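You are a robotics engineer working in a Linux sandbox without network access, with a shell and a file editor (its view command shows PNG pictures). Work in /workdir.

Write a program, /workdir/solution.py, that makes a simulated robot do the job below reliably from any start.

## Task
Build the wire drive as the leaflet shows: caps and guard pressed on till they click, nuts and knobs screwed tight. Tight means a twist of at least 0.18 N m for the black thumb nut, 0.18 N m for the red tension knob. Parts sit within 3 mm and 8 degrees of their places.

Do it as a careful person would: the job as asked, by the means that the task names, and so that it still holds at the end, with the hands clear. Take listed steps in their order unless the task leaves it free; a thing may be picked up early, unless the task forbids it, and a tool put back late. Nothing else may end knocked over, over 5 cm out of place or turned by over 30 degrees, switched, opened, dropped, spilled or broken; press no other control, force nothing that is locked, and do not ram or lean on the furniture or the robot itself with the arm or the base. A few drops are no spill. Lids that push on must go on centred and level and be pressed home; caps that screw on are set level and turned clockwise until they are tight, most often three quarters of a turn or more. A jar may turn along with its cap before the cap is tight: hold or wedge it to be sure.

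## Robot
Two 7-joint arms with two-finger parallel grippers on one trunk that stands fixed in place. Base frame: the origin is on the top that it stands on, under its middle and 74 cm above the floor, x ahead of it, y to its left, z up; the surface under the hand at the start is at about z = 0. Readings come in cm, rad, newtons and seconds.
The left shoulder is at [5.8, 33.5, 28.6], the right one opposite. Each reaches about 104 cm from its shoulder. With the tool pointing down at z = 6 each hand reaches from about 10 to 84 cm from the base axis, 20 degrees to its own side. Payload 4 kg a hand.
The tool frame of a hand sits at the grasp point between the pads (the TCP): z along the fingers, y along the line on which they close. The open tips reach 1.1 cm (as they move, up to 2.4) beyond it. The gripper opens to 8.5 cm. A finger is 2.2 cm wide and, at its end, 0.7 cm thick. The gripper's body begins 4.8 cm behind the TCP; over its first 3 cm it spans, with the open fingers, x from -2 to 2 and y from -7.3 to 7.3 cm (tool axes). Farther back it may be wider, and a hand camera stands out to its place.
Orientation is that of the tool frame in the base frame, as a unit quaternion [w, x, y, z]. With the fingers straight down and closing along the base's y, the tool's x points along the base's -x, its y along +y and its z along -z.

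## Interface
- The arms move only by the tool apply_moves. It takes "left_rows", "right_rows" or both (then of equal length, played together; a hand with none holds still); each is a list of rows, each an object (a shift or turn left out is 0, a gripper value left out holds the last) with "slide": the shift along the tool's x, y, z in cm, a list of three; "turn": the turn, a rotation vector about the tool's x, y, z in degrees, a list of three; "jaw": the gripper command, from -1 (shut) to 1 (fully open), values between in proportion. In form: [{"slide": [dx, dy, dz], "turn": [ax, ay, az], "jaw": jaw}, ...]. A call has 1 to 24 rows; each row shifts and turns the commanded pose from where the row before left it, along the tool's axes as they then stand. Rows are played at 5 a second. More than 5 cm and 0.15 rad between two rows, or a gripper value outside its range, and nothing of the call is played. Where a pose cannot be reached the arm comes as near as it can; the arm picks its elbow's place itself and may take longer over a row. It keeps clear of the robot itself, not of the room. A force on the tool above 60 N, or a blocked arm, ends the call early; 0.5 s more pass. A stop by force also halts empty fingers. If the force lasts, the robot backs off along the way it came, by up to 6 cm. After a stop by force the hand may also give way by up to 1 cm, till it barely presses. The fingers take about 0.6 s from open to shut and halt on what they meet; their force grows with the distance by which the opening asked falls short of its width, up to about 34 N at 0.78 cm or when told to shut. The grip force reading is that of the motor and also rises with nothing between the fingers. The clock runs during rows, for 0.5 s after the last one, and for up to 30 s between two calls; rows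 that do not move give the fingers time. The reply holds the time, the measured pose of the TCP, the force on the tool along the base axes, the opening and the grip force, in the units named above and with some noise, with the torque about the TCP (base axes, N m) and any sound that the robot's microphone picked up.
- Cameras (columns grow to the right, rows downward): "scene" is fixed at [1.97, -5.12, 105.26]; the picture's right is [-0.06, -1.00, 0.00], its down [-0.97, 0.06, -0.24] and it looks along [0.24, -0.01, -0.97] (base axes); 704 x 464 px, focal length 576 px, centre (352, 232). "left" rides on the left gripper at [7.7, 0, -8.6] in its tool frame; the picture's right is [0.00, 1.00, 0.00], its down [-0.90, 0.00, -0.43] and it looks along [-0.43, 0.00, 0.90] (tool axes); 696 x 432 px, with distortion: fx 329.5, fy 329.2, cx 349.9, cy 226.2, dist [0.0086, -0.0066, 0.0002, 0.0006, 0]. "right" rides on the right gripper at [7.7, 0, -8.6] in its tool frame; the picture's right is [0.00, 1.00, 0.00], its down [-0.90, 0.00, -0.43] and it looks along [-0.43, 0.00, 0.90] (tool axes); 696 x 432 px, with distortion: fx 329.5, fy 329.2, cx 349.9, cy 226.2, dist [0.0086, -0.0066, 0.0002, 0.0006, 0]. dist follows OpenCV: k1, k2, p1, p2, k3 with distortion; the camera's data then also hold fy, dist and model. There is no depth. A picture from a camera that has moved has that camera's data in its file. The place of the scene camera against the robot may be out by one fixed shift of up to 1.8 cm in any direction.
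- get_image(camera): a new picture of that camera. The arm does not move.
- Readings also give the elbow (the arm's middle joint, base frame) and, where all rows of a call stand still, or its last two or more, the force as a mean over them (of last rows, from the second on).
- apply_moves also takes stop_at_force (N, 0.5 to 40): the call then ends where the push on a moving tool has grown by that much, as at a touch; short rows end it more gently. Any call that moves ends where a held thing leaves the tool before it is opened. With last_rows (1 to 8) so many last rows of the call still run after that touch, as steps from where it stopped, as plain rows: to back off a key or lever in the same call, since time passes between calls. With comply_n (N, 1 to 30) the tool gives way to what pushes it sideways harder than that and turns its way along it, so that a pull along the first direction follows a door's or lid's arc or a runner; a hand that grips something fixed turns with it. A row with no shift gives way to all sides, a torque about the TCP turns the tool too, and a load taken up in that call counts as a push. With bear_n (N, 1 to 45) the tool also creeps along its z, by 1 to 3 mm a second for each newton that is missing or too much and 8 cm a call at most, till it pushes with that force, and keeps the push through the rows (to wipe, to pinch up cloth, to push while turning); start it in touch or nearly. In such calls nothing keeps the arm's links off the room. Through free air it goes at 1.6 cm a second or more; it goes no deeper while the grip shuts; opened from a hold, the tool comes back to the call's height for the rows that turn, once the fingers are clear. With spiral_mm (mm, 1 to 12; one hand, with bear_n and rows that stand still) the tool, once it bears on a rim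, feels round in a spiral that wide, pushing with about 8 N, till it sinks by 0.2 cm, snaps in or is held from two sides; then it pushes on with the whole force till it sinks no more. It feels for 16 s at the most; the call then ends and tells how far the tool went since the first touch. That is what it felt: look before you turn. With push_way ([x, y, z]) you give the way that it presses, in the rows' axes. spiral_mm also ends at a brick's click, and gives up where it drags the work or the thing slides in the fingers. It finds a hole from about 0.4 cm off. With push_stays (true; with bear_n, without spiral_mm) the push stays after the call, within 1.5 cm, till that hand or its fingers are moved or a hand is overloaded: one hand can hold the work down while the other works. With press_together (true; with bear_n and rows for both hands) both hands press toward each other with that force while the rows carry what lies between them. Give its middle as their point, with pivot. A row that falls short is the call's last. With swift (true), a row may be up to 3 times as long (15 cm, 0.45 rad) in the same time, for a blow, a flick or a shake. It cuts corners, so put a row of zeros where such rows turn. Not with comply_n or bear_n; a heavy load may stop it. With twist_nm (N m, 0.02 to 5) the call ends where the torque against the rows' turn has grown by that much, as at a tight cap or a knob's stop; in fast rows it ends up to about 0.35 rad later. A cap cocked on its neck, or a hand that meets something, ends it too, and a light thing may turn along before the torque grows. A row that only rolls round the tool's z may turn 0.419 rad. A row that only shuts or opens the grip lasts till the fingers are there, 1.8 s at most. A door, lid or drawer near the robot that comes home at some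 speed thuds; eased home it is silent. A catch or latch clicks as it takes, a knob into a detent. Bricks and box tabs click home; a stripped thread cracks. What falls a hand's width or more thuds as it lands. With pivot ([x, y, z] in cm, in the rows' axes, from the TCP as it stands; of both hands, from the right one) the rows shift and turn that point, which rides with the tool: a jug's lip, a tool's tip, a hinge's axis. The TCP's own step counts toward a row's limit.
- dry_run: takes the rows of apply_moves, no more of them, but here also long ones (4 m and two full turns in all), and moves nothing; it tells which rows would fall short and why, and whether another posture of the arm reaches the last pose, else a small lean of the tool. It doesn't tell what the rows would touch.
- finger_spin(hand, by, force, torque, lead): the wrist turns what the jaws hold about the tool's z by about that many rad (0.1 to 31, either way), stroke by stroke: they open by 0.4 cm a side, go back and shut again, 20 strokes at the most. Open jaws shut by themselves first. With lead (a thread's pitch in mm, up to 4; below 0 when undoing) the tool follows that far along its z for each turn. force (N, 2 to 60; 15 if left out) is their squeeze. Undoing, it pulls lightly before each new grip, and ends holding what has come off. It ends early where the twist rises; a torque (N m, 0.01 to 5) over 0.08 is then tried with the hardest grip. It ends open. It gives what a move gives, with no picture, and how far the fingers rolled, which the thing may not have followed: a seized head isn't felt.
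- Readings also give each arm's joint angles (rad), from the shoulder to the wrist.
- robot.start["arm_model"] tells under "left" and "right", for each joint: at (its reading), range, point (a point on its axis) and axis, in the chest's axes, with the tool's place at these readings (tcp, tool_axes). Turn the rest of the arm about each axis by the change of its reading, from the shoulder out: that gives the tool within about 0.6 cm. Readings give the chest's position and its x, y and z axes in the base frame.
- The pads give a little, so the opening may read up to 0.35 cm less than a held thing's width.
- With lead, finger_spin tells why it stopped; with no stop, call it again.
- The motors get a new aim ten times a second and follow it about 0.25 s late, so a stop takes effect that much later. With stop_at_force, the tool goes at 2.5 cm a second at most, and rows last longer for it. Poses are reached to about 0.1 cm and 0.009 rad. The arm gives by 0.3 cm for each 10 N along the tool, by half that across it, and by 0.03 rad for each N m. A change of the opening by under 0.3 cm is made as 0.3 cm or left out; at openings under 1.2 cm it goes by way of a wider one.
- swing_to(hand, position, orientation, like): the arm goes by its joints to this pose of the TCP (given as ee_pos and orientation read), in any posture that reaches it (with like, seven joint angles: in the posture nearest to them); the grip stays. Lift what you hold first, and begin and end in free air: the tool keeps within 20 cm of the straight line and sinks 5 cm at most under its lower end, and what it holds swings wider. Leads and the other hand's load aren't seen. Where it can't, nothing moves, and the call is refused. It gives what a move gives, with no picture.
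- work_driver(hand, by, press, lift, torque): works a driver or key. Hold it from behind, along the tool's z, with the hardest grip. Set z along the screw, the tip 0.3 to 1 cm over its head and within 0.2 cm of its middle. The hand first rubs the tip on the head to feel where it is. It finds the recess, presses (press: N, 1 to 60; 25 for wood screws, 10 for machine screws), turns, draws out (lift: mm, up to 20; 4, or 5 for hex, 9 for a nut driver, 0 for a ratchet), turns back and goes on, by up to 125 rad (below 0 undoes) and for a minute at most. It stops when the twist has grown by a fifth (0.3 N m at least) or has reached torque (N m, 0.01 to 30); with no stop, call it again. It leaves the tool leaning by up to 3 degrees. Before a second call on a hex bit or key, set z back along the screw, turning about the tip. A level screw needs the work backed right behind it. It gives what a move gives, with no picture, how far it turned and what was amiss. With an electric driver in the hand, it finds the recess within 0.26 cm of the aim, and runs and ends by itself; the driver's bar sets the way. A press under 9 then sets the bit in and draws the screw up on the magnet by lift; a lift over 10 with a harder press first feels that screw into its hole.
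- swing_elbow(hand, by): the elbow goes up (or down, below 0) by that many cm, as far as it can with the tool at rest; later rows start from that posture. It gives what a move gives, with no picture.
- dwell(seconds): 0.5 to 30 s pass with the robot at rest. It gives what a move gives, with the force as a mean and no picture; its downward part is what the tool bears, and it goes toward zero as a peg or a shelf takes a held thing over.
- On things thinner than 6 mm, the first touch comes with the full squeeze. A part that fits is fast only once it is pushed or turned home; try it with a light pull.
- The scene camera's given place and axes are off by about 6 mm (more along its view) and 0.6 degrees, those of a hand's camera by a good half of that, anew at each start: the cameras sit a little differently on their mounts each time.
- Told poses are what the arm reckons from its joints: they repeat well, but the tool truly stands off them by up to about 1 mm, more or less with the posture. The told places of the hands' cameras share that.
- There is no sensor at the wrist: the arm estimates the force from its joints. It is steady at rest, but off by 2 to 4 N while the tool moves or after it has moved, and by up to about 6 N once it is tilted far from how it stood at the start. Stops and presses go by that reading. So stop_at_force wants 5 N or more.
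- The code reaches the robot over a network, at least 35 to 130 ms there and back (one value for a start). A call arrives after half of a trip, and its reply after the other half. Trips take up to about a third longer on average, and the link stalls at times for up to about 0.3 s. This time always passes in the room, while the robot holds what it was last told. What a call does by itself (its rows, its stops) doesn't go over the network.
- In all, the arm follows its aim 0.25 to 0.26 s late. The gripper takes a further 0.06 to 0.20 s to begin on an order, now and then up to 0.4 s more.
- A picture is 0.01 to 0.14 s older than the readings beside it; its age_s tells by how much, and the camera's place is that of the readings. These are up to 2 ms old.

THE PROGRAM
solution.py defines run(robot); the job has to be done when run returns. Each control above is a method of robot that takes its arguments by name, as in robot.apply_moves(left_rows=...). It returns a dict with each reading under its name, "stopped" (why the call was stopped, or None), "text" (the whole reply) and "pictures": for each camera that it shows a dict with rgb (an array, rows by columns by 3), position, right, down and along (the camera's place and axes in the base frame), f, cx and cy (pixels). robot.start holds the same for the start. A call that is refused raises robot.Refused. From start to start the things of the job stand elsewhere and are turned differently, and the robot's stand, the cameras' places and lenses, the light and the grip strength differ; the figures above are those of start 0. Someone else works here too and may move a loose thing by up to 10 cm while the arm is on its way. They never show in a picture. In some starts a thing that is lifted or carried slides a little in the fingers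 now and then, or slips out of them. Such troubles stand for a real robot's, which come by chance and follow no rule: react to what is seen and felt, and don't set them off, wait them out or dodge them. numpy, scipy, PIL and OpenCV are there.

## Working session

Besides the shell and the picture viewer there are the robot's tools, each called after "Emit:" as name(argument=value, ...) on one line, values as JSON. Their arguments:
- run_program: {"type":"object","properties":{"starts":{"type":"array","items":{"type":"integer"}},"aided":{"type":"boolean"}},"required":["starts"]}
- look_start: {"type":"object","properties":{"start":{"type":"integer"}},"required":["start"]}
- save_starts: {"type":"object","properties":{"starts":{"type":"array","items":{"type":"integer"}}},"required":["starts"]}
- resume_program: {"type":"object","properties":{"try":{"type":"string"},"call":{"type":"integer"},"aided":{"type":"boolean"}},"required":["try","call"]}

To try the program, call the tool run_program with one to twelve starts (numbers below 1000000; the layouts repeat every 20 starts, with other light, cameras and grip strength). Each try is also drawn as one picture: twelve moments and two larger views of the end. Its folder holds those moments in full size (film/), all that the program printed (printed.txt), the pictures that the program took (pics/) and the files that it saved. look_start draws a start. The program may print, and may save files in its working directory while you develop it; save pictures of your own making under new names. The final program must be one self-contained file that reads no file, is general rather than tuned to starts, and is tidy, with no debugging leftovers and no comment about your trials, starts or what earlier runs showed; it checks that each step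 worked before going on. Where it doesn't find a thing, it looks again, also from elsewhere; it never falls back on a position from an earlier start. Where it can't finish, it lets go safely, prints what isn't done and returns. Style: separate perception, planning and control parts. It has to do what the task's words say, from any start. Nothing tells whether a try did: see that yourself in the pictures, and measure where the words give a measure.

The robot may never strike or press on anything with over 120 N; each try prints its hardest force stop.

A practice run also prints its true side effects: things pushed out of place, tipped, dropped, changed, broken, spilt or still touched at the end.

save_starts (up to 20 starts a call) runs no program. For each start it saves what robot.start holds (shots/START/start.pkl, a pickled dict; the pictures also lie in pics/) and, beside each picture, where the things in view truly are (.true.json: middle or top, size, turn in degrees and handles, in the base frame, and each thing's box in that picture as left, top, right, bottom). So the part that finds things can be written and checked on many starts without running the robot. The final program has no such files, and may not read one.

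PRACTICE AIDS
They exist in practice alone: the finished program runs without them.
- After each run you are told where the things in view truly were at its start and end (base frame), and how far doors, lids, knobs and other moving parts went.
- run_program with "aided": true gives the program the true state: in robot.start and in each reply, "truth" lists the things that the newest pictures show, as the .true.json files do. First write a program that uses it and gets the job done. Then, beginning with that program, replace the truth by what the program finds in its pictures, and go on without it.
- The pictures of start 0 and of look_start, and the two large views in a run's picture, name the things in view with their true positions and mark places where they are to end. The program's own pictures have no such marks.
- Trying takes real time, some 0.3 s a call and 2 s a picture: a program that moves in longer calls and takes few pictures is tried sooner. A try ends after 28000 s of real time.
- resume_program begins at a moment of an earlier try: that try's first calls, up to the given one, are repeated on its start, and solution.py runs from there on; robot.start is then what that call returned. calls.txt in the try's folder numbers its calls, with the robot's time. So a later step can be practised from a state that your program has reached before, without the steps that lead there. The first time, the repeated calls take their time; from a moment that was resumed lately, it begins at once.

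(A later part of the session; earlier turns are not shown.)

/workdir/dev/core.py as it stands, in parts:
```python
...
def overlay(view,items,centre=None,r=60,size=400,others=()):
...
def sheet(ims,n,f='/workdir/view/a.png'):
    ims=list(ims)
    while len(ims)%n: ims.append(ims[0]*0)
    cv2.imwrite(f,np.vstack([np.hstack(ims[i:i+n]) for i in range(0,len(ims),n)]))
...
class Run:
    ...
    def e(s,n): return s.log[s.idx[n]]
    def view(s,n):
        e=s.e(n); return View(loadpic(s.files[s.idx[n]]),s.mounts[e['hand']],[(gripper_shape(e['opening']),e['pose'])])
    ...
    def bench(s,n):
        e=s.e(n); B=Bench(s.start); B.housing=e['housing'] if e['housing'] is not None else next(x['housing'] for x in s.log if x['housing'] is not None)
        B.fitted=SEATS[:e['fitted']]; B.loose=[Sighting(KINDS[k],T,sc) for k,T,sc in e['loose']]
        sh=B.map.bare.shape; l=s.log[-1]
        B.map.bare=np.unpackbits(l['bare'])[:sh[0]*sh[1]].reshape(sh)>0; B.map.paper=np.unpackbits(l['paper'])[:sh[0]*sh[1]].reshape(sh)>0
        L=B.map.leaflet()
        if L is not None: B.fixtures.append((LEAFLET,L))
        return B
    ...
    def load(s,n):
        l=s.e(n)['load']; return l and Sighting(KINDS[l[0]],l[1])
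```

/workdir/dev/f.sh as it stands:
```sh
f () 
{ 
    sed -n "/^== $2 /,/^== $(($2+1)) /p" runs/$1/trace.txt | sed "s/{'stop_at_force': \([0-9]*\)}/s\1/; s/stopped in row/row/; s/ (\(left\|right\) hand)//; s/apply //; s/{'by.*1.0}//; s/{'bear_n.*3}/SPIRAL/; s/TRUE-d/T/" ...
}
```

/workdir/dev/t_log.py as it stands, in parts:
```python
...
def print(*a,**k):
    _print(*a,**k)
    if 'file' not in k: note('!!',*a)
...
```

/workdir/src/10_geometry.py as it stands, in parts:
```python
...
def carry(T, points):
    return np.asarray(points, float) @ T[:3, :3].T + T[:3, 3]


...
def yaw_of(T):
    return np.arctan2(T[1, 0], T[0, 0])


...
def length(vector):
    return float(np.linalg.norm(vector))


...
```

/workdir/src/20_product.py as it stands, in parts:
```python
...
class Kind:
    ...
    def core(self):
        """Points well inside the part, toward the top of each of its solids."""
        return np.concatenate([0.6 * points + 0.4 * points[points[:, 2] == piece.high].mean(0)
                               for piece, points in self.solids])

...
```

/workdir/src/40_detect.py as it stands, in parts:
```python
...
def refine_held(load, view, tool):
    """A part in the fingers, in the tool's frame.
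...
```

```bash
cd /workdir; cat src/30_edges.py src/35_fit.py
```

```text
# ----------------------------------------------------------------------------
# Perception
# ----------------------------------------------------------------------------

TABLE_COLOUR = np.array([0.82, 1.0, 0.84], np.float32)
PAINTS = {
    # red less green, blue less yellow, tolerance, share that glare leaves, brightness range
    "table": (-0.165, -0.065, 0.075, 1.0, 0.3, 1.4),
    "blue": (-0.32, 0.48, 0.2, 0.6, 0.2, 9), "green": (-0.5, -0.17, 0.15, 0.6, 0.15, 9),
    "brass": (0.13, -0.45, 0.16, 0.45, 0.15, 9), "yellow": (0.15, -0.66, 0.15, 0.7, 0.3, 9),
    "orange": (0.41, -0.52, 0.15, 0.65, 0.3, 9), "red": (0.58, -0.33, 0.16, 0.65, 0.2, 9),
    "seal": (0.58, -0.31, 0.13, 0.28, 0.3, 9), "black": (0.04, -0.07, 0.13, 1.0, -1, 0.95),
    "white": (0.01, -0.05, 0.13, 1.0, 0.6, 9), "steel": (0.02, -0.04, 0.14, 1.0, 0.3, 9),
    "plate": (-0.03, -0.06, 0.09, 1.0, 0.2, 0.95), "hole": (0.0, -0.1, 2.0, 1.0, -1, 0.7)}


class View:
    """A picture with its camera; mount corrects the camera's told pose."""

    def __init__(self, picture, mount=np.zeros(6), blockers=()):
        axes = np.array([picture[name] for name in ("right", "down", "along")], float).T
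        left, _, right = np.linalg.svd(axes)
        self.told = pose(picture["position"], left @ right)
        self.focal = np.array([picture["f"], picture.get("fy", picture["f"])])
        self.centre = np.array([picture["cx"], picture["cy"]])
        self.distortion = np.array(picture.get("dist", np.zeros(5)), float)
        self.image = cv2.GaussianBlur(picture["rgb"].astype(np.float32), (0, 0), 0.7)
        self.blockers = list(blockers)
        self.remount(mount)

    def remount(self, mount):
        self.pose = nudged(self.told, mount)
        self.eye = self.pose[:3, 3]

    def project(self, points):
        local = (np.asarray(points, float) - self.eye) @ self.pose[:3, :3]
        depth = np.maximum(local[..., 2], 1e-3)
        x, y = np.clip(local[..., 0] / depth, -2, 2), np.clip(local[..., 1] / depth, -2, 2)
        k1, k2, p1, p2, k3 = self.distortion
        r2 = x * x + y * y
        gain = 1 + r2 * (k1 + r2 * (k2 + r2 * k3))
        bent = [x * gain + 2 * p1 * x * y + p2 * (r2 + 2 * x * x),
                y * gain + 2 * p2 * x * y + p1 * (r2 + 2 * y * y)]
        return np.stack(bent, -1) * self.focal + self.centre

    def on_level(self, pixels, z):
        """The points at height z that show in these pixels."""
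        plain = (np.asarray(pixels, float).reshape(-1, 1, 2) - self.centre) / self.focal
        plain = cv2.undistortPoints(plain, np.eye(3), self.distortion).reshape(-1, 2)
        ways = np.c_[plain, np.ones(len(plain))] @ self.pose[:3, :3].T
        return self.eye + ways * ((z - self.eye[2]) / np.minimum(ways[:, 2], -1e-3))[:, None]

    def inside(self, pixels, border=4):
        rows, columns = self.image.shape[:2]
        return ((pixels > border) & (pixels < (columns - border, rows - border))).all(-1)

    def colours(self, pixels):
        grid = np.asarray(pixels, np.float32)
        grid = grid.reshape(-1, grid.shape[-2], 2)
        values = cv2.remap(self.image, grid, None, cv2.INTER_CUBIC,
                           borderMode=cv2.BORDER_REPLICATE)
        return values.reshape(*np.shape(pixels)[:-1], 3)

    @cached_property
    def tints(self):
        """Hue and brightness of each pixel, with the bench top as the standard."""
        pixels = self.image[::4, ::4].reshape(-1, 3)
        greenness = (2 * pixels[:, 1] - pixels[:, 0] - pixels[:, 2]) / (pixels.sum(1) + 30)
        typical = np.percentile(greenness, 85)
        bench = np.median(pixels[np.abs(greenness - typical) <= 0.2 * abs(typical)], 0)
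        image = self.image * (TABLE_COLOUR / np.maximum(bench, 1))
        brightness = image.max(2)
        red, green, blue = np.moveaxis(image, 2, 0) / (brightness + 0.08)
        return np.stack([red - green, blue - (red + green) / 2, brightness], 2)

    def sees(self, points, others=(), margin=0.1):
        return (self.inside(self.project(points))
                & ~hidden(points, self.eye, self.blockers + list(others), margin))


def likeness(tints, paint):
    """From 0 to 1, how well the tints agree with a paint."""
    red, blue, tolerance, faded, darkest, lightest = PAINTS[paint]
    faded = faded + max(0.75 - faded, 0) * np.clip((1.45 - tints[..., 2]) / 0.7, 0, 1)
    share = np.clip((tints[..., 0] * red + tints[..., 1] * blue) / (red ** 2 + blue ** 2), faded, 1)
    distance = np.hypot(tints[..., 0] - share * red, tints[..., 1] - share * blue) / tolerance
    within = np.minimum(tints[..., 2] - darkest, lightest - tints[..., 2])
    return np.clip(2 * (1.25 - distance), 0, 1) * np.clip(0.5 + 5 * within, 0, 1)


class Edges:
    """The edges of a shape that one view shows when the shape has pose T."""

    def __init__(self, view, shape, T, others=(), spacing=0.15):
        eye = carry(inverse(T), view.eye)
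        runs = [(points, ways, np.full(len(points), getattr(piece, "shade", 0)))
                for piece in shape for points, ways in piece.edges(eye, spacing)]
        points, ways, shades = (np.concatenate(column) for column in zip(*runs))
        seen = (~hidden(points, eye, [(shape, np.eye(4))], -0.02)
                & view.sees(carry(T, points), others))
        self.view = view
        self.points, self.ways, self.shades = points[seen], ways[seen], shades[seen]

    def __len__(self):
        return len(self.points)

    def place(self, T):
        """Pixels of the edge points, and the normals toward the inner side."""
        pixels = self.view.project(carry(T, self.points))
        along = unit(self.view.project(carry(T, self.points + 0.01 * self.ways)) - pixels)
        return pixels, np.stack([along[:, 1], -along[:, 0]], 1)

    def contrast(self, change):
        """Edge strength from colour changes shaped (points, samples, 3)."""
        shades = self.shades[:, None]
        return np.where(shades == 0, np.linalg.norm(change, axis=2),
                        np.maximum(change.sum(2) * shades / np.sqrt(3), 0))

    def measure(self, T, reach):
        """Finds the picture's edge within reach pixels across each model edge."""
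        pixels, self.normals = self.place(T)
        steps = np.arange(-reach - 0.5, reach + 0.75, 0.25)
        profile = self.view.colours(pixels[:, None] + steps[:, None] * self.normals[:, None])
        strength = self.contrast(profile[:, 4:] - profile[:, :-4])
        steps = steps[2:-2]
        peak = np.zeros(strength.shape, bool)
        peak[:, 1:-1] = ((strength[:, 1:-1] >= strength[:, :-2])
                         & (strength[:, 1:-1] > strength[:, 2:]))
        merit = peak * np.sqrt(strength) * np.exp(-0.5 * (steps / reach) ** 2)
        best = np.clip(merit.argmax(1), 1, len(steps) - 2)
        index = np.arange(len(best))
        before, top, after = (strength[index, best + k] for k in (-1, 0, 1))
        shift = np.clip(0.5 * (before - after) / np.minimum(before - 2 * top + after, -1e-6), -1, 1)
        self.found = pixels + (steps[best] + 0.25 * shift)[:, None] * self.normals
        self.weights = peak[index, best] * np.clip((top - 2.5) / 8, 0, 1)

    def misfit(self, T):
        """Distances in pixels between the model's edges and the measured ones."""
        return ((self.view.project(carry(T, self.points)) - self.found) * self.normals).sum(1)


FIXED = 1e-4    # the spread of an unknown that a fit is not to change


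def shifted(T, step, axes, middle):
    """The pose after a shift along the axes and a turn about its point middle."""
    point = carry(T, middle)
    return pose(point + axes @ step[:3], rotation(axes @ step[3:])) @ pose(-point) @ T


def solve(misfit, start, spread, weights, tolerance):
    """Robust least squares that keeps each unknown within about its spread of zero."""
    base = misfit(start)
    slopes = np.stack([(misfit(start + 1e-4 * way) - base) / 1e-4
                       for way in np.eye(len(start))], 1)
    prior = (0.8 / np.asarray(spread)) ** 2
    step = np.zeros(len(start))
    for _ in range(8):
        trust = weights / (1 + ((base + slopes @ step) / tolerance) ** 2)
        step = -np.linalg.solve(slopes.T @ (slopes * trust[:, None]) + np.diag(prior),
                                slopes.T @ (trust * base) + prior * start)
    return start + step


def agreement(edge_sets, T):
    """The share of the model's edge points that have a picture edge on them."""
    hits = [(np.abs(edges.misfit(T)) < 1.0) & (edges.weights > 0.15) for edges in edge_sets]
    return float(np.concatenate(hits).mean())


def fit_edges(views, shape, guess, spread, others=(), reaches=(5, 3, 2, 1.5),
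              axes=np.eye(3), middle=np.zeros(3), spacing=0.15):
    """Fits a shape's pose to the views; returns the pose and its agreement."""
    def posed(step):
        return shifted(guess, step, axes, middle)

    step = np.zeros(6)
    for reach in reaches:
        edge_sets = [Edges(view, shape, posed(step), others, spacing) for view in views]
        edge_sets = [edges for edges in edge_sets if len(edges) >= 8]
        if not edge_sets:
            return guess, 0.0
        for edges in edge_sets:
            edges.measure(posed(step), reach)
        step = solve(lambda s: np.concatenate([edges.misfit(posed(s)) for edges in edge_sets]),
                     step, spread, np.concatenate([edges.weights for edges in edge_sets]),
                     0.3 * reach)
    return posed(step), agreement(edge_sets, posed(step))


def search_edges(view, shape, poses, others=(), spacing=0.2):
    """Of poses near the first one, that whose edges are the strongest."""
    edges = Edges(view, shape, poses[0], others, spacing)
    if len(edges) < 8:
        return poses[0]
    stack = np.array(poses)
    pixels = view.project(edges.points @ stack[:, :3, :3].transpose(0, 2, 1) + stack[:, None, :3, 3])
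    normals = edges.place(poses[0])[1]
    change = view.colours(pixels + normals) - view.colours(pixels - normals)
    strength = edges.contrast(change.transpose(1, 0, 2))
    return poses[int(np.minimum(strength, 30).sum(0).argmax())]


def lattice(*spans):
    """All combinations of steps, given as (limit, stride) pairs; zero comes first."""
    axes = [stride * np.arange(-round(limit / stride), round(limit / stride) + 1)
            for limit, stride in spans]
    steps = np.stack(np.meshgrid(*axes), -1).reshape(-1, len(spans))
    return steps[np.argsort(np.abs(steps).sum(1))]


def locate_housing(views, fitted=()):
    """The housing's pose and agreement, found by its grey plate with the white arrow."""
    cell, half = 0.3, 42
    x, y = np.meshgrid(np.arange(0, 70, cell), np.arange(-48, 48, cell))

    def stencil(corners, yaw):
        canvas = np.zeros((8 * half + 1, 8 * half + 1), np.float32)
        corners = np.array(corners) @ rotation((0, 0, yaw))[:2, :2].T
        cv2.fillPoly(canvas, [np.int32(np.round(4 * (corners / cell + half)))], 1)
        canvas = cv2.blur(canvas, (5, 5))[::4, ::4]
        return canvas / canvas.sum()

    stencils = [(yaw, stencil(PLATE.corners, yaw), stencil(ARROW.corners, yaw))
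                for yaw in np.radians(np.arange(0, 360, 4))]
    points = np.stack([x, y, np.full_like(x, PLATE_HEIGHT)], -1)
    results = []
    for view in views:
        seen = view.sees(points.reshape(-1, 3), margin=0.4).reshape(x.shape)
        tints = cv2.remap(view.tints, np.float32(view.project(points)), None, cv2.INTER_LINEAR)
        grey = np.float32(likeness(tints, "plate") * seen)
        white = np.float32(likeness(tints, "white") * seen * (tints[..., 2] > 1.0))
        matches = []
        for yaw, plate, arrow in stencils:
            score = (cv2.matchTemplate(grey, plate, cv2.TM_CCORR) ** 3
                     * cv2.matchTemplate(white, arrow, cv2.TM_CCORR))
            _, best, _, (column, row) = cv2.minMaxLoc(score)
            matches.append((best, *points[row + half, column + half], yaw))
        results += [find_housing(view, upright(*match[1:]), fitted, limit=1.0)
                    for match in sorted(matches)[-5:]]
    return max(results, key=lambda result: result[1])


def find_housing(view, guess, fitted=(), others=(), limit=0.6):
    """The pose of the housing with these seats filled as one view shows it, and the agreement."""
    others = [seat.body_on(guess) for seat in fitted] + list(others)
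    stride = length(view.eye - guess[:3, 3]) / 250
    poses = [guess @ upright(x, y, 0, yaw)
             for x, y, yaw in lattice((limit, stride), (limit, stride), (0.03, 0.015))]
    guess = search_edges(view, HOUSING, poses, others, 0.5)
    return fit_edges([view], HOUSING, guess, (0.5, 0.5, 0.3, FIXED, FIXED, 0.05), others,
                     (4, 2.5, 1.5), spacing=0.25)


def calibrate(view_sets, housing):
    """Finds the housing's pose and each camera's mount from its views of the housing."""
    housing = upright(housing[0, 3], housing[1, 3], PLATE_HEIGHT, yaw_of(housing))
    pairs = [(k, view) for k, views in enumerate(view_sets) for view in views]
    edge_sets, kept = [], []
    for k, view in pairs:
        seen_at, agreed = find_housing(view, housing, limit=1.2)
        edges = Edges(view, HOUSING, seen_at, spacing=0.25)
        if agreed > 0.6 and len(edges) > 30:
            edges.measure(seen_at, 1.5)
            edge_sets.append(edges)
            kept.append(k)
    if any(kept.count(k) < 3 for k in range(len(view_sets))):
        return None

    def misfit(values):
        T = housing @ upright(*values[:4])
        for k, edges in zip(kept, edge_sets):
            edges.view.remount(values[4 + 6 * k:10 + 6 * k])
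        return np.concatenate([edges.misfit(T) for edges in edge_sets])

    spread = [1, 1, 0.01, 0.1] + [0.5, 0.5, 0.5, 0.01, 0.01, 0.01] * len(view_sets)
    weights = np.concatenate([edges.weights for edges in edge_sets])
    values = np.zeros(len(spread))
    for tolerance in (5, 1, 0.7):
        values = solve(misfit, values, spread, weights, tolerance)
    mounts = values[4:].reshape(-1, 6)
    for k, view in pairs:
        view.remount(mounts[k])
    return housing @ upright(*values[:4]), mounts
```

```bash
cd /workdir; cat src/40_detect.py; cat dev/t_log.py; cat dev/core.py
```

```text
@dataclass(eq=False)
class Sighting:
    kind: Kind
    pose: np.ndarray
    score: float = 1.0

    @property
    def middle(self):
        return carry(self.pose, self.kind.middle)

    @property
    def body(self):
        return self.kind.shape, self.pose

    def rests_like(self, other):
        return abs(tilt_of(self.pose) - tilt_of(other.pose)) < 0.1


def fill_hull(canvas, pixels, value):
    hull = cv2.convexHull(np.int32(np.round(np.clip(pixels, -3000, 3000) * 8)))
    cv2.fillConvexPoly(canvas, hull, value, shift=3)


def covered(view, bodies, margin):
    """The pixels that the bodies take up, each grown by a margin in cm."""
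    canvas = np.zeros(view.image.shape[:2], np.uint8)
    for shape, T in bodies:
        for piece in solids(shape):
            points = piece.hull()
            points = carry(T, points + margin * np.sign(points - points.mean(0)))
            if ((points - view.eye) @ view.pose[:3, 2]).min() > 0.5:
                fill_hull(canvas, view.project(points), 1)
    return canvas


class Blob:
    """A thing that stands out from the bench in a view, at a millimetre to the pixel."""
    SIZE = 110
    CODES = {paint: code for code, paint in enumerate(PAINTS, 2)}

    def __init__(self, view, pixel, mask, blind):
        self.view, self.pixel = view, np.asarray(pixel, float)
        self.point = view.on_level(pixel, 1.3)[0]
        self.zoom = 10 * (self.point - view.eye) @ view.pose[:3, 2] / view.focal[0]
        warp = np.c_[self.zoom * np.eye(2), self.SIZE / 2 - self.zoom * self.pixel]
        size = (self.SIZE, self.SIZE)
        self.mask = cv2.warpAffine(np.float32(mask), warp, size) > 0.5
        self.open = cv2.warpAffine(blind, warp, size, borderValue=1) == 0
        tints = cv2.warpAffine(view.tints, warp, size)
        self.likeness = {paint: np.float16(likeness(tints, paint)) for paint in PAINTS}
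        self.rim = max(1.0, 1.1 * self.zoom)
        self.whole = bool(self.open[depth_within(~self.mask) < 2 * self.rim].all())

    def draw(self, kind, T):
        """A picture of paint codes; 1 marks steel flanks, which mirror the bench."""
        canvas = np.zeros((self.SIZE, self.SIZE), np.uint8)
        eye = carry(inverse(T), self.view.eye)
        layers = sorted(kind.solids, key=lambda layer: -length(layer[1].mean(0) - eye))
        for piece, points in layers + [ring for ring in kind.rings if eye[2] > ring[0].z]:
            points = carry(T, points)
            pixels = (self.view.project(points) - self.pixel) * self.zoom + self.SIZE / 2
            if piece.paint == "steel" and not isinstance(piece, Ring):
                fill_hull(canvas, pixels, 1)
                pixels = pixels[points[:, 2] >= points[:, 2].mean()]
            fill_hull(canvas, pixels, self.CODES[piece.paint])
        return canvas

    def score(self, kind, T):
        """From 0 to 1, how well the part's outline and paints agree with the blob."""
        canvas = self.draw(kind, T)
        drawn, painted = canvas > 0, canvas > 1
        if (self.open & painted).sum() < 0.75 * painted.sum() + 1:
            return 0.0
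        excess = depth_within(~drawn)[self.mask]
        lack = (depth_within(drawn) * np.where(painted, 1, 0.25))[self.open & ~self.mask & drawn]
        wrong = np.clip(np.r_[excess, lack] / self.rim - 0.5, 0, 1).sum() / self.mask.sum()
        score = np.exp(-2.5 * wrong)
        for paint in {piece.paint for piece in kind.shape if piece.paint}:
            core = self.open & (depth_within(canvas == self.CODES[paint]) > self.rim)
            weight = 0.9 if paint == kind.paint else 0.55 * min(1, core.sum() / 20)
            score *= 1 - weight * (1 - self.likeness[paint][core].sum(dtype=float) / max(core.sum(), 1))
        return float(score)

    def spot(self, kind, axes):
        """Where a part rests with these axes if its outline is centred on the blob."""
        x, y, _ = self.view.on_level(self.pixel, kind.middle[2])[0]
        moments = cv2.moments(np.uint8(self.draw(kind, kind.resting(x, y, axes)) > 0))
        off = np.array([moments["m10"], moments["m01"]]) / max(moments["m00"], 1) - self.SIZE / 2
        drawn, wanted = self.view.on_level([self.pixel + off / self.zoom, self.pixel], 1.5)
        return np.array([x, y]) + (wanted - drawn)[:2]


def depth_within(mask):
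    return cv2.distanceTransform(np.uint8(mask), cv2.DIST_L2, 3)


def find_blobs(view, bodies):
    """The small things that a view shows on the bench, apart from the known bodies."""
    blind = covered(view, view.blockers, 0.45) | covered(view, bodies, 0.3)
    bare = likeness(view.tints, "table") > 0.5
    contrast = np.linalg.norm(view.tints[..., :2] - np.float32(PAINTS["table"][:2]), axis=2)
    fringe = contrast < 0.35 * cv2.dilate(contrast, np.ones((3, 3)))
    mask = np.uint8(~bare & ~fringe & (blind == 0))
    blobs = []
    for outline in cv2.findContours(mask, cv2.RETR_LIST, cv2.CHAIN_APPROX_NONE)[0]:
        if cv2.contourArea(outline, oriented=True) > -20:
            continue
        moments = cv2.moments(outline)
        pixel = np.array([moments["m10"], moments["m01"]]) / moments["m00"]
        point = view.on_level(pixel, 1.0)[0]
        area = moments["m00"] * ((point - view.eye) @ view.pose[:3, 2] / view.focal[0]) ** 2
        if not 1.2 < area < 30 or length(point - view.eye) > 75:
            continue
        filled = cv2.drawContours(np.zeros_like(mask), [outline], 0, 1, cv2.FILLED)
        around = cv2.dilate(filled, np.ones((9, 9))) > cv2.dilate(filled, np.ones((3, 3)))
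        if bare[around].mean() > 0.6:
            blobs.append(Blob(view, pixel, filled, blind))
    return blobs


def match(blobs, kind, tilt, side):
    """The likeliest sighting of a kind that rests with this tilt toward this side."""
    def score(T):
        return float(np.mean([blob.score(kind, T) for blob in blobs]))

    lean = rotation((0, np.radians(tilt), 0)) @ rotation((0, 0, np.radians(side)))
    period = 2 * np.pi if tilt % 180 else kind.period
    rests = [rotation((0, 0, yaw)) @ lean for yaw in np.arange(0, period + 0.01, 0.26)]
    poses = [kind.resting(*np.median([blob.spot(kind, axes) for blob in blobs], 0), axes)
             for axes in rests]
    best = max((Sighting(kind, T, score(T)) for T in poses), key=lambda found: found.score)
    ways = np.diag([1, 1, 0, 0, 0, 0.6])[[0, 1, 5] if period else [0, 1]]
    for size in (0.4, 0.2, 0.1, 0.05) if best.score > 0.15 else ():
        for way in np.r_[ways, -ways]:
            T = shifted(best.pose, size * way, np.eye(3), kind.middle)
            if (better := score(T)) > best.score:
                best = Sighting(kind, T, better)
    return best


def identify(blobs, kinds, thorough):
    """Sightings that could explain the blobs of one thing; it stands unless it clearly lies."""
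    blobs = sorted(blobs, key=lambda blob: (not blob.whole, blob.zoom))
    blobs = blobs[:min(3, max(1, sum(blob.whole for blob in blobs)))]
    kinds = [kind for kind in kinds
             if max(blob.likeness[kind.paint][blob.mask].mean() for blob in blobs) > 0.12]
    sightings = [match(blobs, kind, 0, 0) for kind in kinds]
    if thorough or all(found.score < 0.8 for found in sightings):
        for kind in kinds:
            for tilt, side in kind.falls:
                sightings.append(match(blobs, kind, tilt, side))
                sightings[-1].score *= 0.85 if thorough or tilt < 80 else 0.7
    return sightings


def find_parts(views, bodies, kinds, thorough=False):
    """Rival sightings of these kinds for each unknown thing that the views show on the bench."""
    groups = []
    for blob in (blob for view in views for blob in find_blobs(view, bodies)):
        group = next((group for group in groups if length(group[0].point - blob.point) < 2.6), None)
        if group:
            group.append(blob)
        else:
            groups.append([blob])
    return [found for group in groups for found in identify(group, kinds, thorough)
            if found.score > 0.35]


def share_showing(paint, part, view, others):
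    """How much of the part's place shows this paint; 0 if the view cannot tell."""
    points = carry(part.pose, part.kind.core)
    seen = view.sees(points, others, margin=0.2)
    if seen.mean() < 0.5 or length(part.middle - view.eye) > 60:
        return 0.0
    columns, rows = np.int32(np.round(view.project(points[seen]))).T
    return float(likeness(view.tints[rows, columns], paint).mean())


def has_gone(part, view, others):
    return share_showing("table", part, view, others) > 0.65


def refine(part, view, others):
    """A loose part as a close view shows it; the score is the agreement of its edges."""
    turns = part.kind.period or tilt_of(part.pose) > 0.1
    spread = (0.4, 0.4, FIXED, FIXED, FIXED, 0.15 if turns else FIXED)
    return Sighting(part.kind, *fit_edges([view], part.kind.shape, part.pose, spread, others,
                                          (8, 5, 3, 2, 1.5), middle=part.kind.middle))


def examine(part, view, others):
    """As refine, but the part may turn out to rest in another way than was thought."""
    rivals = [(found.score, refine(found, view, others))
              for found in find_parts([view], others, [part.kind], thorough=True)
              if length(found.middle - part.middle) < 2]
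    if rivals:
        _, best = max(rivals, key=lambda rival: rival[0] * rival[1].score)
        if not best.rests_like(part):
            return best
    return refine(part, view, others)


def refine_held(load, view, tool):
    """A part in the fingers, in the tool's frame.

    One view can hardly tell a shift across the pads from one along the fingers,
    so a small shift is taken as the first, and a large one as a slide.
    """
    def fit(guess, across, along):
        spread = (across, 0.1, along, FIXED, FIXED, 0.05 if load.kind.period else FIXED)
        T, agreed = fit_edges([view], load.kind.shape, guess, spread, (), (5, 3, 2, 1.5),
                              tool[:3, :3], load.kind.middle)
        return Sighting(load.kind, inverse(tool) @ T, agreed)

    poses = [tool @ pose((0, aside, slide)) @ load.pose
             for aside, slide in lattice((0.1, 0.05), (0.7, 0.05))]
    firm = fit(tool @ load.pose, 0.1, FIXED)
    slid = fit(search_edges(view, load.kind.shape, poses), FIXED, 0.2)
    slide = (slid.middle - load.middle)[2]
    return slid if not -0.3 < slide < 0.2 and slid.score > firm.score - 0.05 else firm


def find_on_seat(seat, view, housing, others):
    """The seat's part at whatever height it stands on its pin or in its socket."""
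    kind, others = seat.kind, others + [(PINS, housing)]
    poses = [seat.pose_on(housing, z) for z in np.arange(seat.z, seat.entry + 0.1, 0.08)]
    spread = (0.02, 0.02, 0.2, 0.02, 0.02, 0.03 if kind.period else FIXED)
    home, other = (
        Sighting(kind, *fit_edges([view], kind.shape, guess, spread, others, (3, 2, 1.5)))
        for guess in (poses[0], search_edges(view, kind.shape, poses, others)))
    seen = other if other.score > home.score + 0.05 else home
    return seen if share_showing(kind.paint, seen, view, []) > 0.3 else replace(seen, score=0.0)


class BenchMap:
    """Which square centimetres of the bench the views show bare, and which show paper."""
    CORNER = np.array([-5.0, -70.0])

    def __init__(self, views):
        x, y = np.meshgrid(np.arange(95.0), np.arange(140.0))
        self.points = np.stack([x + self.CORNER[0], y + self.CORNER[1], 0 * x], -1)
        self.bare = np.zeros(x.shape, bool)
        self.paper = np.zeros(x.shape, bool)
        for view in views:
            seen = view.sees(self.points.reshape(-1, 3), margin=0.5).reshape(x.shape)
            tints = cv2.remap(view.tints, np.float32(view.project(self.points)), None,
                              cv2.INTER_LINEAR)
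            self.bare |= seen & (likeness(tints, "table") > 0.5)
            self.paper |= seen & (likeness(tints, "white") > 0.5) & (tints[..., 2] > 1.1)

    def leaflet(self):
        """Roughly, the pose of the leaflet: a wide strip of paper with bare bench around it."""
        evidence = np.float32(self.paper & ~self.bare) - self.bare
        best = (100, None)
        for yaw in np.radians(np.arange(-30, 31, 2)):
            offsets = np.stack(np.meshgrid(*[np.arange(-26, 27)] * 2, [0]), -1)[:, :, 0]
            x, y, _ = np.moveaxis(offsets @ rotation((0, 0, yaw)), 2, 0)
            strip = (x > 0) & (x < 7) & (np.abs(y) < 21)
            apron = (x > -3) & (x < 3) & (np.abs(y) < 24) & ~strip
            scores = cv2.filter2D(evidence, -1, np.float32(strip) - 0.5 * apron)
            _, score, _, (column, row) = cv2.minMaxLoc(scores)
            if score > best[0]:
                best = score, upright(*self.points[row, column, :2], 0.5, yaw)
        return None if best[1] is None else best[1] @ pose(axes=rotation((0, -LEAFLET_LEAN, 0)))

# ---- dev trace
import pickle,time,os
KINDS=list(dict.fromkeys(seat.kind for seat in SEATS))
np.set_printoptions(precision=2,suppress=True,linewidth=200)
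_T=open('trace.txt','w'); _N=[0]; _B=[None]; _PICS=[]; _t0=time.process_time()
def note(*a): print(*a,file=_T,flush=True)
_print=print
def print(*a,**k):
    _print(*a,**k)
    if 'file' not in k: note('!!',*a)
_call=Link.call
def _logged(self,name,**k):
    _N[0]+=1; b=_B[0]
    r=_call(self,name,**k)
    h=next((h for h in b.hands if h.name==(k.get('hand') or k.get('camera')) or h.name+'_rows' in k),b.hand)
    t=r['text']; extra=' '.join(l for l in t.split('\n') if l.startswith(('heard','stopped','fingers rolled')))
    extra=extra.replace('the force on the tool changed by as much as was asked','FORCE').split('; the commanded pose')[0][:200]
    opts={a:v for a,v in k.items() if not a.endswith('rows') and a not in('hand','camera')}
    note(' #%d %.0fs %s %s'%(_N[0],r['clock'],name[:5],h.name[0]),len(k.get(h.name+'_rows',[])) or '',opts or '',h.pose[:3,3],'h%.0f w%.2f'%(np.degrees(heading_of(h.pose)),h.opening),'F',h.reading('contact_force'),extra)
    return r
Link.call=_logged
_TR=[None]
def _pic(self,camera):
    _N[0]+=1; b=_B[0]; B=b.bench; h=next(h for h in b.hands if h.name==camera)
    r=self.robot.get_image(camera=camera); _TR[0]=r.get('truth'); note(' #%d picture'%_N[0],camera)
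    _PICS.append(dict(n=_N[0],hand=h.name,pose=h.pose,opening=h.opening,mount=h.mount,housing=B.housing,fitted=len(B.fitted),load=h.load and (KINDS.index(h.load.kind),h.load.pose),
        loose=[(KINDS.index(p.kind),p.pose,p.score) for p in B.loose],truth=r.get('truth'),bare=np.packbits(B.map.bare),paper=np.packbits(B.map.paper)))
    pickle.dump(_PICS,open('pics.pkl','wb'))
    return r['pictures'][camera]
Link.picture=_pic
_init=Builder.__init__
def _i(self,robot): _B[0]=self; _init(self,robot); pickle.dump({k:v for k,v in robot.start.items() if k!='pictures'},open('start.pkl','wb'))
Builder.__init__=_i
def _wrap(owner,name,after=None,before=None):
    f=owner[name] if isinstance(owner,dict) else getattr(owner,name)
    def g(*a,**k):
        s=before and before(*a,**k)
        r=f(*a,**k)
        if after: after(r,s,*a,**k)
        return r
    owner.__setitem__(name,g) if isinstance(owner,dict) else setattr(owner,name,g)
def _truth(kind,point):
    tr=_TR[0] or []
    tr=tr.get('things',[]) if isinstance(tr,dict) else tr
    c=[t for t in tr if t['name']==kind.name and 'centre' in t]
    if not c: return ''
    t=min(c,key=lambda t:length(np.array(t['centre'])-point)); return 'TRUE-d %s tilt %s'%(np.array(t['centre'])-point,t.get('tilt'))
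def _d(p): return '%s%s %s %.2f'%(p.kind.name,'*%.0f'%np.degrees(tilt_of(p.pose)) if tilt_of(p.pose)>.1 else '',p.middle,p.score)
G=globals()
_build=Builder.build
def _bld(self):
    try: _build(self)
    except Exception as e:
        if not isinstance(e,Trouble):
            import traceback; note(traceback.format_exc())
        raise
Builder.build=_bld
_wrap(Builder,'install',before=lambda s,seat:note('== %d %s cpu %.0f'%(SEATS.index(seat),seat.kind.name,time.process_time()-_t0)))
for _n in ('recover','shift','press','screw','insert'): _wrap(Builder,_n,before=(lambda n:lambda *a:note('-',n))(_n))
_wrap(G,'examine',lambda r,s,p,*a:note('  seen',_d(r),r.middle-p.middle,_truth(r.kind,r.middle)))
_wrap(G,'refine_held',lambda r,s,l,v,tool:note('  held',r.middle-l.middle,np.degrees(rotation_vector(r.pose[:3,:3]@l.pose[:3,:3].T)),'%.2f'%r.score,_truth(r.kind,carry(tool,r.middle))))
_wrap(Builder,'sight_housing',lambda r,s,b,*a:note('  housing',(b.bench.housing-s)[:3,3],'%.2f'%np.degrees(wrapped(yaw_of(b.bench.housing)-yaw_of(s)))),lambda b,*a:b.bench.housing)
_wrap(G,'find_on_seat',lambda r,s,seat,v,H,o:note('  onseat',(inverse(seat.pose_on(H))@r.pose)[:3,3],'tilt %.1f'%np.degrees(tilt_of(r.pose)),'%.2f'%r.score,_truth(r.kind,r.middle)))
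_wrap(G,'next_grip',lambda r,s,*a:note('  grip',r and (_d(r[0]),r[1].arm.name,'direct' if r[2] else 'shift','open %.1f'%r[1].opening,'lean %.0f'%np.degrees(np.arctan2(r[1].tool[2,0],-r[1].tool[2,2])))))
def _rev(r,s,B,*a):
    gone=[p for p in s if p not in B.loose]; new=[p for p in B.loose if p not in s]
    if gone or new: note('  revise gone:',[_d(p) for p in gone],'new:',[_d(p) for p in new],'missing',[k.name for k in B.missing(*a[1:])])
_wrap(Bench,'revise',_rev,lambda B,*a:list(B.loose))
def _cr(r,s,h,*a,**k):
    b=_B[0]
    if h.load and b.bench.housing is not None: note('    part at',carry(inverse(b.bench.housing)@h.pose,h.load.pose[:3,3]))
_wrap(Hand,'creep',_cr); _wrap(Hand,'feel_for_hole',_cr)
import glob,pickle,json,sys,os
def _load(g):
    for f in sorted(glob.glob('/workdir/src/*.py')): exec(compile(open(f).read(),f,'exec'),g)
_load(globals()); KINDS=list(dict.fromkeys(seat.kind for seat in SEATS))
np.set_printoptions(precision=3,suppress=True,linewidth=170)
def loadpic(f):
    p=json.load(open(f[:-4]+'.json')); p['rgb']=cv2.imread(f)[:,:,::-1]; return p
def overlay(view,items,centre=None,r=60,size=400,others=()):
    "items: (shape,T)"
    c=view.project(items[0][1][:3,3]+[0,0,.8]) if centre is None else view.project(centre)
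    k=size/(2*r); M=np.array([[k,0,size/2-k*c[0]],[0,k,size/2-k*c[1]]])
    im=cv2.warpAffine(np.clip(view.image,0,255).astype(np.uint8)[:,:,::-1].copy(),M,(size,size),flags=cv2.INTER_CUBIC)
    for sh,T in items:
        e=Edges(view,sh,T,others)
        for p in e.place(T)[0] if len(e) else []:
            q=(p-c)*k+size/2; cv2.circle(im,(int(q[0]*8),int(q[1]*8)),8,(255,0,255),-1,cv2.LINE_AA,3)
    return im
def sheet(ims,n,f='/workdir/view/a.png'):
    ims=list(ims)
    while len(ims)%n: ims.append(ims[0]*0)
    cv2.imwrite(f,np.vstack([np.hstack(ims[i:i+n]) for i in range(0,len(ims),n)]))
def fit_params(views,make,x0,reaches=(5,3,2,1.5),sig=None,others=()):
    "make(x)->(shape,T); fits free shape parameters by moving the edge samples numerically"
    x=np.array(x0,float)+np.random.default_rng(0).uniform(.001,.004,len(x0)); sig=np.ones(len(x)) if sig is None else np.array(sig,float)
    def raw(v,x,ref):
        sh,T=make(x); eye=carry(inverse(T),v.eye); out=[]
        for piece,rp in zip(sh,ref):
            for (p,w),(q,_) in zip(piece.edges(eye,.15),rp.edges(eye,.15)):
                if len(p)!=len(q): return None
                out.append(p)
        return carry(T,np.concatenate(out))
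    for reach in reaches:
        sh,T=make(x); J=[];r=[];W=[]
        for v in views:
            e=Edges(v,sh,T,others)
            if not len(e): continue
            e.measure(T,reach); allp=raw(v,x,sh); P=carry(T,e.points)
            idx=np.linalg.norm(allp[None]-P[:,None],axis=2).argmin(1); j=[]
            for k in range(len(x)):
                for h in (1e-4,-1e-4):
                    y=x.copy(); y[k]+=h; q=raw(v,y,sh)
                    if q is not None and len(q)==len(allp): break
                j.append(((v.project(q[idx])-v.project(allp[idx]))*e.normals).sum(1)/h)
            J.append(np.array(j).T); r.append(e.misfit(T)); W.append(e.weights)
        J=np.vstack(J); r=np.concatenate(r); W=np.concatenate(W); d=np.zeros(len(x))
        for _ in range(10):
            w=W/(1+((r+J@d)/(.25*reach))**2)
            d=-np.linalg.solve(J.T@(J*w[:,None])+np.diag(1/sig**2),J.T@(w*r)+(x-x0)/sig**2)
        x=x+d
    return x,np.median(abs(r+J@d)[W>0])
import types
class Run:
    "a logged run: views with their bench state"
    def __init__(s,d):
        s.d=d=sorted(glob.glob('/workdir/runs/'+d+'*'))[0]; s.log=pickle.load(open(d+'/pics.pkl','rb')); s.start=pickle.load(open(d+'/start.pkl','rb'))
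        s.files=[f for f in sorted(glob.glob(d+'/pics/*.png'),key=lambda f:int(os.path.basename(f).split('_')[0])) if not os.path.basename(f).startswith('000')]
        s.idx={e['n']:i for i,e in enumerate(s.log)}; s.mounts={e['hand']:e['mount'] for e in s.log}
    def e(s,n): return s.log[s.idx[n]]
    def view(s,n):
        e=s.e(n); return View(loadpic(s.files[s.idx[n]]),s.mounts[e['hand']],[(gripper_shape(e['opening']),e['pose'])])
    def ns(s): return [e['n'] for e in s.log]
    def bench(s,n):
        e=s.e(n); B=Bench(s.start); B.housing=e['housing'] if e['housing'] is not None else next(x['housing'] for x in s.log if x['housing'] is not None)
        B.fitted=SEATS[:e['fitted']]; B.loose=[Sighting(KINDS[k],T,sc) for k,T,sc in e['loose']]
        sh=B.map.bare.shape; l=s.log[-1]
        B.map.bare=np.unpackbits(l['bare'])[:sh[0]*sh[1]].reshape(sh)>0; B.map.paper=np.unpackbits(l['paper'])[:sh[0]*sh[1]].reshape(sh)>0
        L=B.map.leaflet()
        if L is not None: B.fixtures.append((LEAFLET,L))
        return B
    def arms(s): return [Arm(n,s.start) for n in ('left','right')]
    def load(s,n):
        l=s.e(n)['load']; return l and Sighting(KINDS[l[0]],l[1])
```

```bash
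cd /workdir; ls runs/020_start15; grep -n '^!!\|^==' runs/020_start15/trace.txt | cut -c1-170; . dev/f.sh; f 020_start15 6 70
```

```text
calls.txt
film
film.png
pics
pics.pkl
printed.txt
solution.py
start.pkl
trace.txt
25:== 0 blue wire guide cpu 11
46:== 1 white wire guide cpu 12
66:== 2 green wire guide cpu 13
86:== 3 small gear cpu 14
121:== 4 large gear cpu 15
143:== 5 large gear cpu 16
180:== 6 pressure arm cpu 18
216:!! pressure arm: the part is not on its seat as it should be
243:!! pressure arm: the left hand did not arrive (out of reach)
264:!! pressure arm: the left hand did not arrive (out of reach)
280:!! pressure arm: the part slipped out of the fingers
307:!! pressure arm: the left hand did not arrive (out of reach)
308:!! Not finished, because the pressure arm could not be fitted. Still to fit: pressure arm, pressure arm, grooved feed roll, grooved feed roll, pressure roll, pressure
== 6 pressure arm cpu 18
  grip ('pressure arm [ 45.94 -30.76   1.52] 0.95', 'right', 'direct', 'open 2.6', 'lean 0')
 #115 226s l 18  [43.86 45.95 34.22] h-0 w4.87 F [2.1, -1.1, -1.4] 
 #116 228s r 9  [ 45.84 -30.76  10.45] h-38 w2.60 F [-1.8, -0.4, 1.8] 
 #117 picture right
  seen pressure arm [ 45.94 -30.8    1.52] 0.97 [ 0.01 -0.04 -0.  ] T [-0.04 -0.    0.08] tilt 0
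 #118 232s r 14 s8 [ 45.89 -30.76   4.02] h-38 w2.60 F [0.0, -1.3, 0.5] 
 #119 233s r 1  [ 45.89 -30.76   4.03] h-38 w0.99 F [0.0, -1.3, 0.6] 
- insert
 #120 238s r 23  [34.68 -2.46 12.59] h90 w0.99 F [0.8, -0.3, 0.0] 
 #121 picture right
  held [-0.05 -0.07  0.  ] [-0.    0.    2.09] 0.56 T [0.09 0.04 0.02] tilt 0
  housing [ 0.02 -0.04 -0.08] 0.19
 #122 240s r 1  [34.91 -2.27 11.04] h93 w0.99 F [-0.4, 2.0, 5.2] 
 #123 240s r 1  [34.91 -2.29 11.03] h93 w0.99 F [-0.2, 3.0, 10.8] 
 #124 242s r 16 s6 [34.96 -2.3  11.01] h93 w0.99 F [-0.6, 0.0, 1.2] row 3: FORCE
    part at [-3.76  3.25  2.64]
 #125 247s r 3 SPIRAL [34.98 -2.56 10.19] h93 w0.99 F [0.9, 0.2, 0.7] row 3: it sank and bears again, or is held from two sides
    part at [-3.51  3.28  1.82]
 #126 248s r 11 s6 [34.98 -2.62 10.16] h93 w0.99 F [0.5, -0.6, -0.3] row 3: FORCE
    part at [-3.44  3.27  1.79]
 #127 256s r 3 SPIRAL [35.21 -2.86  9.88] h92 w0.99 F [1.3, -0.2, 0.3] row 3: it sank and bears again, or is held from two sides
    part at [-3.27  3.53  1.51]
 #128 257s r 10 s6 [35.19 -2.86  9.88] h92 w0.99 F [0.6, -0.3, 0.5] row 3: FORCE
    part at [-3.28  3.5   1.51]
 #129 263s r 3 SPIRAL [35.22 -2.88  9.85] h92 w0.99 F [1.1, 1.5, 0.4] row 3: it sank and bears again, or is held from two sides
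    part at [-3.29  3.54  1.48]
 #130 264s r 10 s6 [35.22 -2.88  9.85] h92 w0.99 F [1.0, 0.8, 0.1] row 3: FORCE
    part at [-3.29  3.53  1.48]
 #131 271s r 3 SPIRAL [35.32 -2.63  8.33] h92 w0.99 F [0.8, -0.2, 1.2] row 3: it sank and bears again, or is held from two sides
    part at [-3.56  3.62 -0.04]
 #132 272s r 1  [35.31 -2.64  8.32] h92 w1.49 F [0.4, -0.6, 0.5] 
 #133 273s r 2  [35.31 -2.57 13.38] h92 w1.49 F [-0.4, 0.1, 0.9] 
 #134 picture right
  housing [-0.    0.02  0.01] -0.05
  onseat [0.   0.01 1.76] tilt 1.0 0.42 T [ 0.57 -0.09 -1.64] tilt 0
!! pressure arm: the part is not on its seat as it should be
- recover
 #135 274s r 2  [35.33 -2.92 20.08] h92 w1.49 F [0.5, 1.1, 0.4] 
 #136 279s r 19  [33.71 -1.45 21.95] h-34 w1.49 F [1.2, -1.2, -0.6] 
 #137 picture right
 #138 282s r 13  [33.94 -4.07 25.98] h46 w1.49 F [1.1, -2.2, 0.2] 
 #139 picture right
 #140 285s r 13  [36.47 -4.2  22.01] h126 w1.49 F [1.3, -1.6, 0.9] 
 #141 picture right
 #142 288s r 7  [34.77 -2.37 13.34] h90 w1.77 F [0.7, -0.1, 0.7] 
 #143 picture right
  housing [-0.   -0.01 -0.01] -0.07
  onseat [0.01 0.   0.2 ] tilt 1.3 0.40 T [ 0.58 -0.07 -0.07] tilt 0
  grip ('pressure arm [13.26 -2.4   1.52] 0.81', 'left', 'direct', 'open 2.6', 'lean 0')
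 #144 292s r 15  [ 43.97 -46.06  34.02] h0 w1.77 F [-0.2, -0.5, 0.7] 
 #145 296s l 18  [13.06 -2.41 10.4 ] h-23 w2.60 F [3.2, 0.0, 0.3] 
 #146 picture left
  seen pressure arm [13.25 -2.28  1.52] 0.96 [-0.    0.12 -0.  ] T [-0.05 -0.02  0.08] tilt 0
 #147 300s l 13 s8 [13.22 -2.26  3.81] h-24 w2.60 F [2.1, -0.8, 0.8] 
 #148 301s l 1  [13.22 -2.25  3.82] h-24 w0.99 F [1.8, -1.1, 0.7] 
- insert
 #149 304s l 14  [34.78 -2.33 12.14] h-90 w0.99 F [1.2, -0.6, -0.4] 
 #150 picture left
  held [-0.    0.11 -0.  ] [ 0.   -0.   -0.55] 0.53 T [ 0.14 -0.03  0.05] tilt 0
  housing [0.01 0.04 0.11] 0.02
 #151 305s l 1  [34.93 -2.38 11.27] h-91 w0.99 F [-0.5, 2.8, 14.2] 
 #152 306s l 1  [34.93 -2.45 11.16] h-91 w0.99 F [-1.5, 3.9, 23.3] 
!! pressure arm: the left hand did not arrive (out of reach)
- recover
 #153 310s l 15  [13.13 -2.19  3.95] h-24 w0.99 F [1.4, -0.4, 0.3] 
 #154 310s l 1  [13.25 -2.27  5.02] h-24 w0.99 F [2.1, -0.7, -0.9] 
 #155 313s l 10 s5 [13.36 -2.15  3.67] h-24 w0.99 F [3.0, -0.6, -0.5] row 10: FORCE
    part at [ -3.69 -18.28  -4.6 ]
 #156 314s l 1  [13.36 -2.15  3.67] h-24 w2.48 F [2.9, -0.8, -0.9] 
```

```bash
cd /workdir; cat > dev/y1.py <<'E'
exec(open('dev/core.py').read())
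R=Run(sys.argv[1]); n=int(sys.argv[2]); e=R.e(n); B=R.bench(n); v=R.view(n); L=R.load(n)
tr=e['truth']; tr=tr.get('things',[]) if isinstance(tr,dict) else tr
for t in tr:
    if 'centre' in t and length(np.array(t['centre'])[:2]-B.housing[:2,3])<14: print({k:t[k] for k in t if k not in('box','handles')})
print('housing',B.housing[:3,3],np.degrees(yaw_of(B.housing)))
T=e['pose']@L.pose; print('held before',carry(T,L.kind.middle),np.degrees(yaw_of(T)))
s=refine_held(L,v,e['pose']); T2=e['pose']@s.pose; print('after',carry(T2,L.kind.middle),np.degrees(yaw_of(T2)),s.score)
sheet([overlay(v,[],centre=T[:3,3],r=130,size=600),overlay(v,[(L.kind.shape,T2)],centre=T[:3,3],r=130,size=600)],2)
E
python3 dev/y1.py 020_start15 121; . dev/f.sh; f 020_start19 6 60
```

```text
{'name': 'small gear', 'centre': [29.6, -6.0, 5.0], 'size': [3.2, 3.2, 1.2], 'yaw': -34.0, 'tilt': 0, 'foot_top_z': [4.4, 5.6]}
{'name': 'blue wire guide', 'centre': [32.9, 1.5, 5.6], 'size': [3.0, 1.6, 4.0], 'yaw': -90.0, 'tilt': 0, 'foot_top_z': [3.6, 7.6]}
{'name': 'white wire guide', 'centre': [32.9, -6.0, 5.6], 'size': [3.0, 1.6, 4.0], 'yaw': 90.0, 'tilt': 0, 'foot_top_z': [3.6, 7.6]}
{'name': 'green wire guide', 'centre': [32.8, -13.5, 5.6], 'size': [3.0, 1.6, 4.0], 'yaw': 91.0, 'tilt': 0, 'foot_top_z': [3.6, 7.6]}
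{'name': 'large gear', 'centre': [31.0, -9.6, 5.0], 'size': [4.4, 4.4, 1.2], 'yaw': -170.0, 'tilt': 0, 'foot_top_z': [4.4, 5.6]}
{'name': 'large gear', 'centre': [31.0, -2.4, 5.0], 'size': [4.4, 4.4, 1.2], 'yaw': -11.0, 'tilt': 0, 'foot_top_z': [4.4, 5.6]}
{'name': 'pressure arm', 'centre': [34.7, -2.4, 10.1], 'size': [7.0, 1.8, 3.1], 'yaw': 85.0, 'tilt': 0, 'foot_top_z': [8.6, 11.7]}
housing [31.626 -5.975  4.416] -90.12385530539396
held before [34.687 -2.399 10.085] -90.20990833513854
after [34.613 -2.445 10.085] -92.30250383382227 0.5631067961165048
== 6 pressure arm cpu 18
  grip ('pressure arm [ 41.55 -11.76   1.52] 0.83', 'right', 'direct', 'open 2.6', 'lean 0')
 #113 217s l 16  [44.24 45.84 34.16] h-0 w4.76 F [0.4, -0.7, 0.8] 
 #114 218s l 1  [44.01 46.06 33.95] h0 w4.76 F [-2.4, -0.5, 0.4] 
 #115 222s r 13  [ 41.56 -11.7   10.38] h-53 w2.60 F [-0.9, 0.5, 2.0] 
 #116 picture right
  seen pressure arm [ 41.54 -11.85   1.53] 0.94 [-0.01 -0.08  0.  ] T [-0.04  0.05  0.07] tilt 0
 #117 225s r 13 s8 [ 41.45 -11.96   3.84] h-53 w2.60 F [-0.5, 0.7, 1.1] 
 #118 226s r 1  [ 41.46 -11.96   3.93] h-53 w1.00 F [-1.8, 0.6, -0.4] 
- insert
 #119 232s r 24  [34.74  7.62 12.85] h90 w1.00 F [-0.5, -0.4, -0.6] 
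 #120 232s r 1  [34.71  7.57 12.33] h90 w1.00 F [1.2, -0.5, 1.0] 
 #121 picture right
  held [-0.06  0.09 -0.  ] [ 0.   -0.    0.07] 0.92 T [-0.09  0.02 -0.03] tilt 0
  housing [ 0.04 -0.07  0.13] -0.01
 #122 233s r 1  [34.74  7.71 10.76] h90 w1.00 F [1.4, -1.9, -0.1] 
 #123 236s r 14 s6 [34.75  7.68  8.36] h90 w1.00 F [-0.3, -1.2, 2.9] 
    part at [-3.59  3.16 -0.05]
 #124 238s r 1  [34.74  7.65  8.35] h90 w1.48 F [1.3, 0.3, -1.0] 
 #125 239s r 2  [34.72  7.7  13.23] h90 w1.48 F [1.8, 0.4, 1.3] 
 #126 picture right
  housing [ 0.    0.   -0.03] 0.03
  onseat [-0.01 -0.02  0.08] tilt 0.4 0.89 T [-0.12 -0.02 -0.05] tilt 0
== 7 pressure arm cpu 19
```

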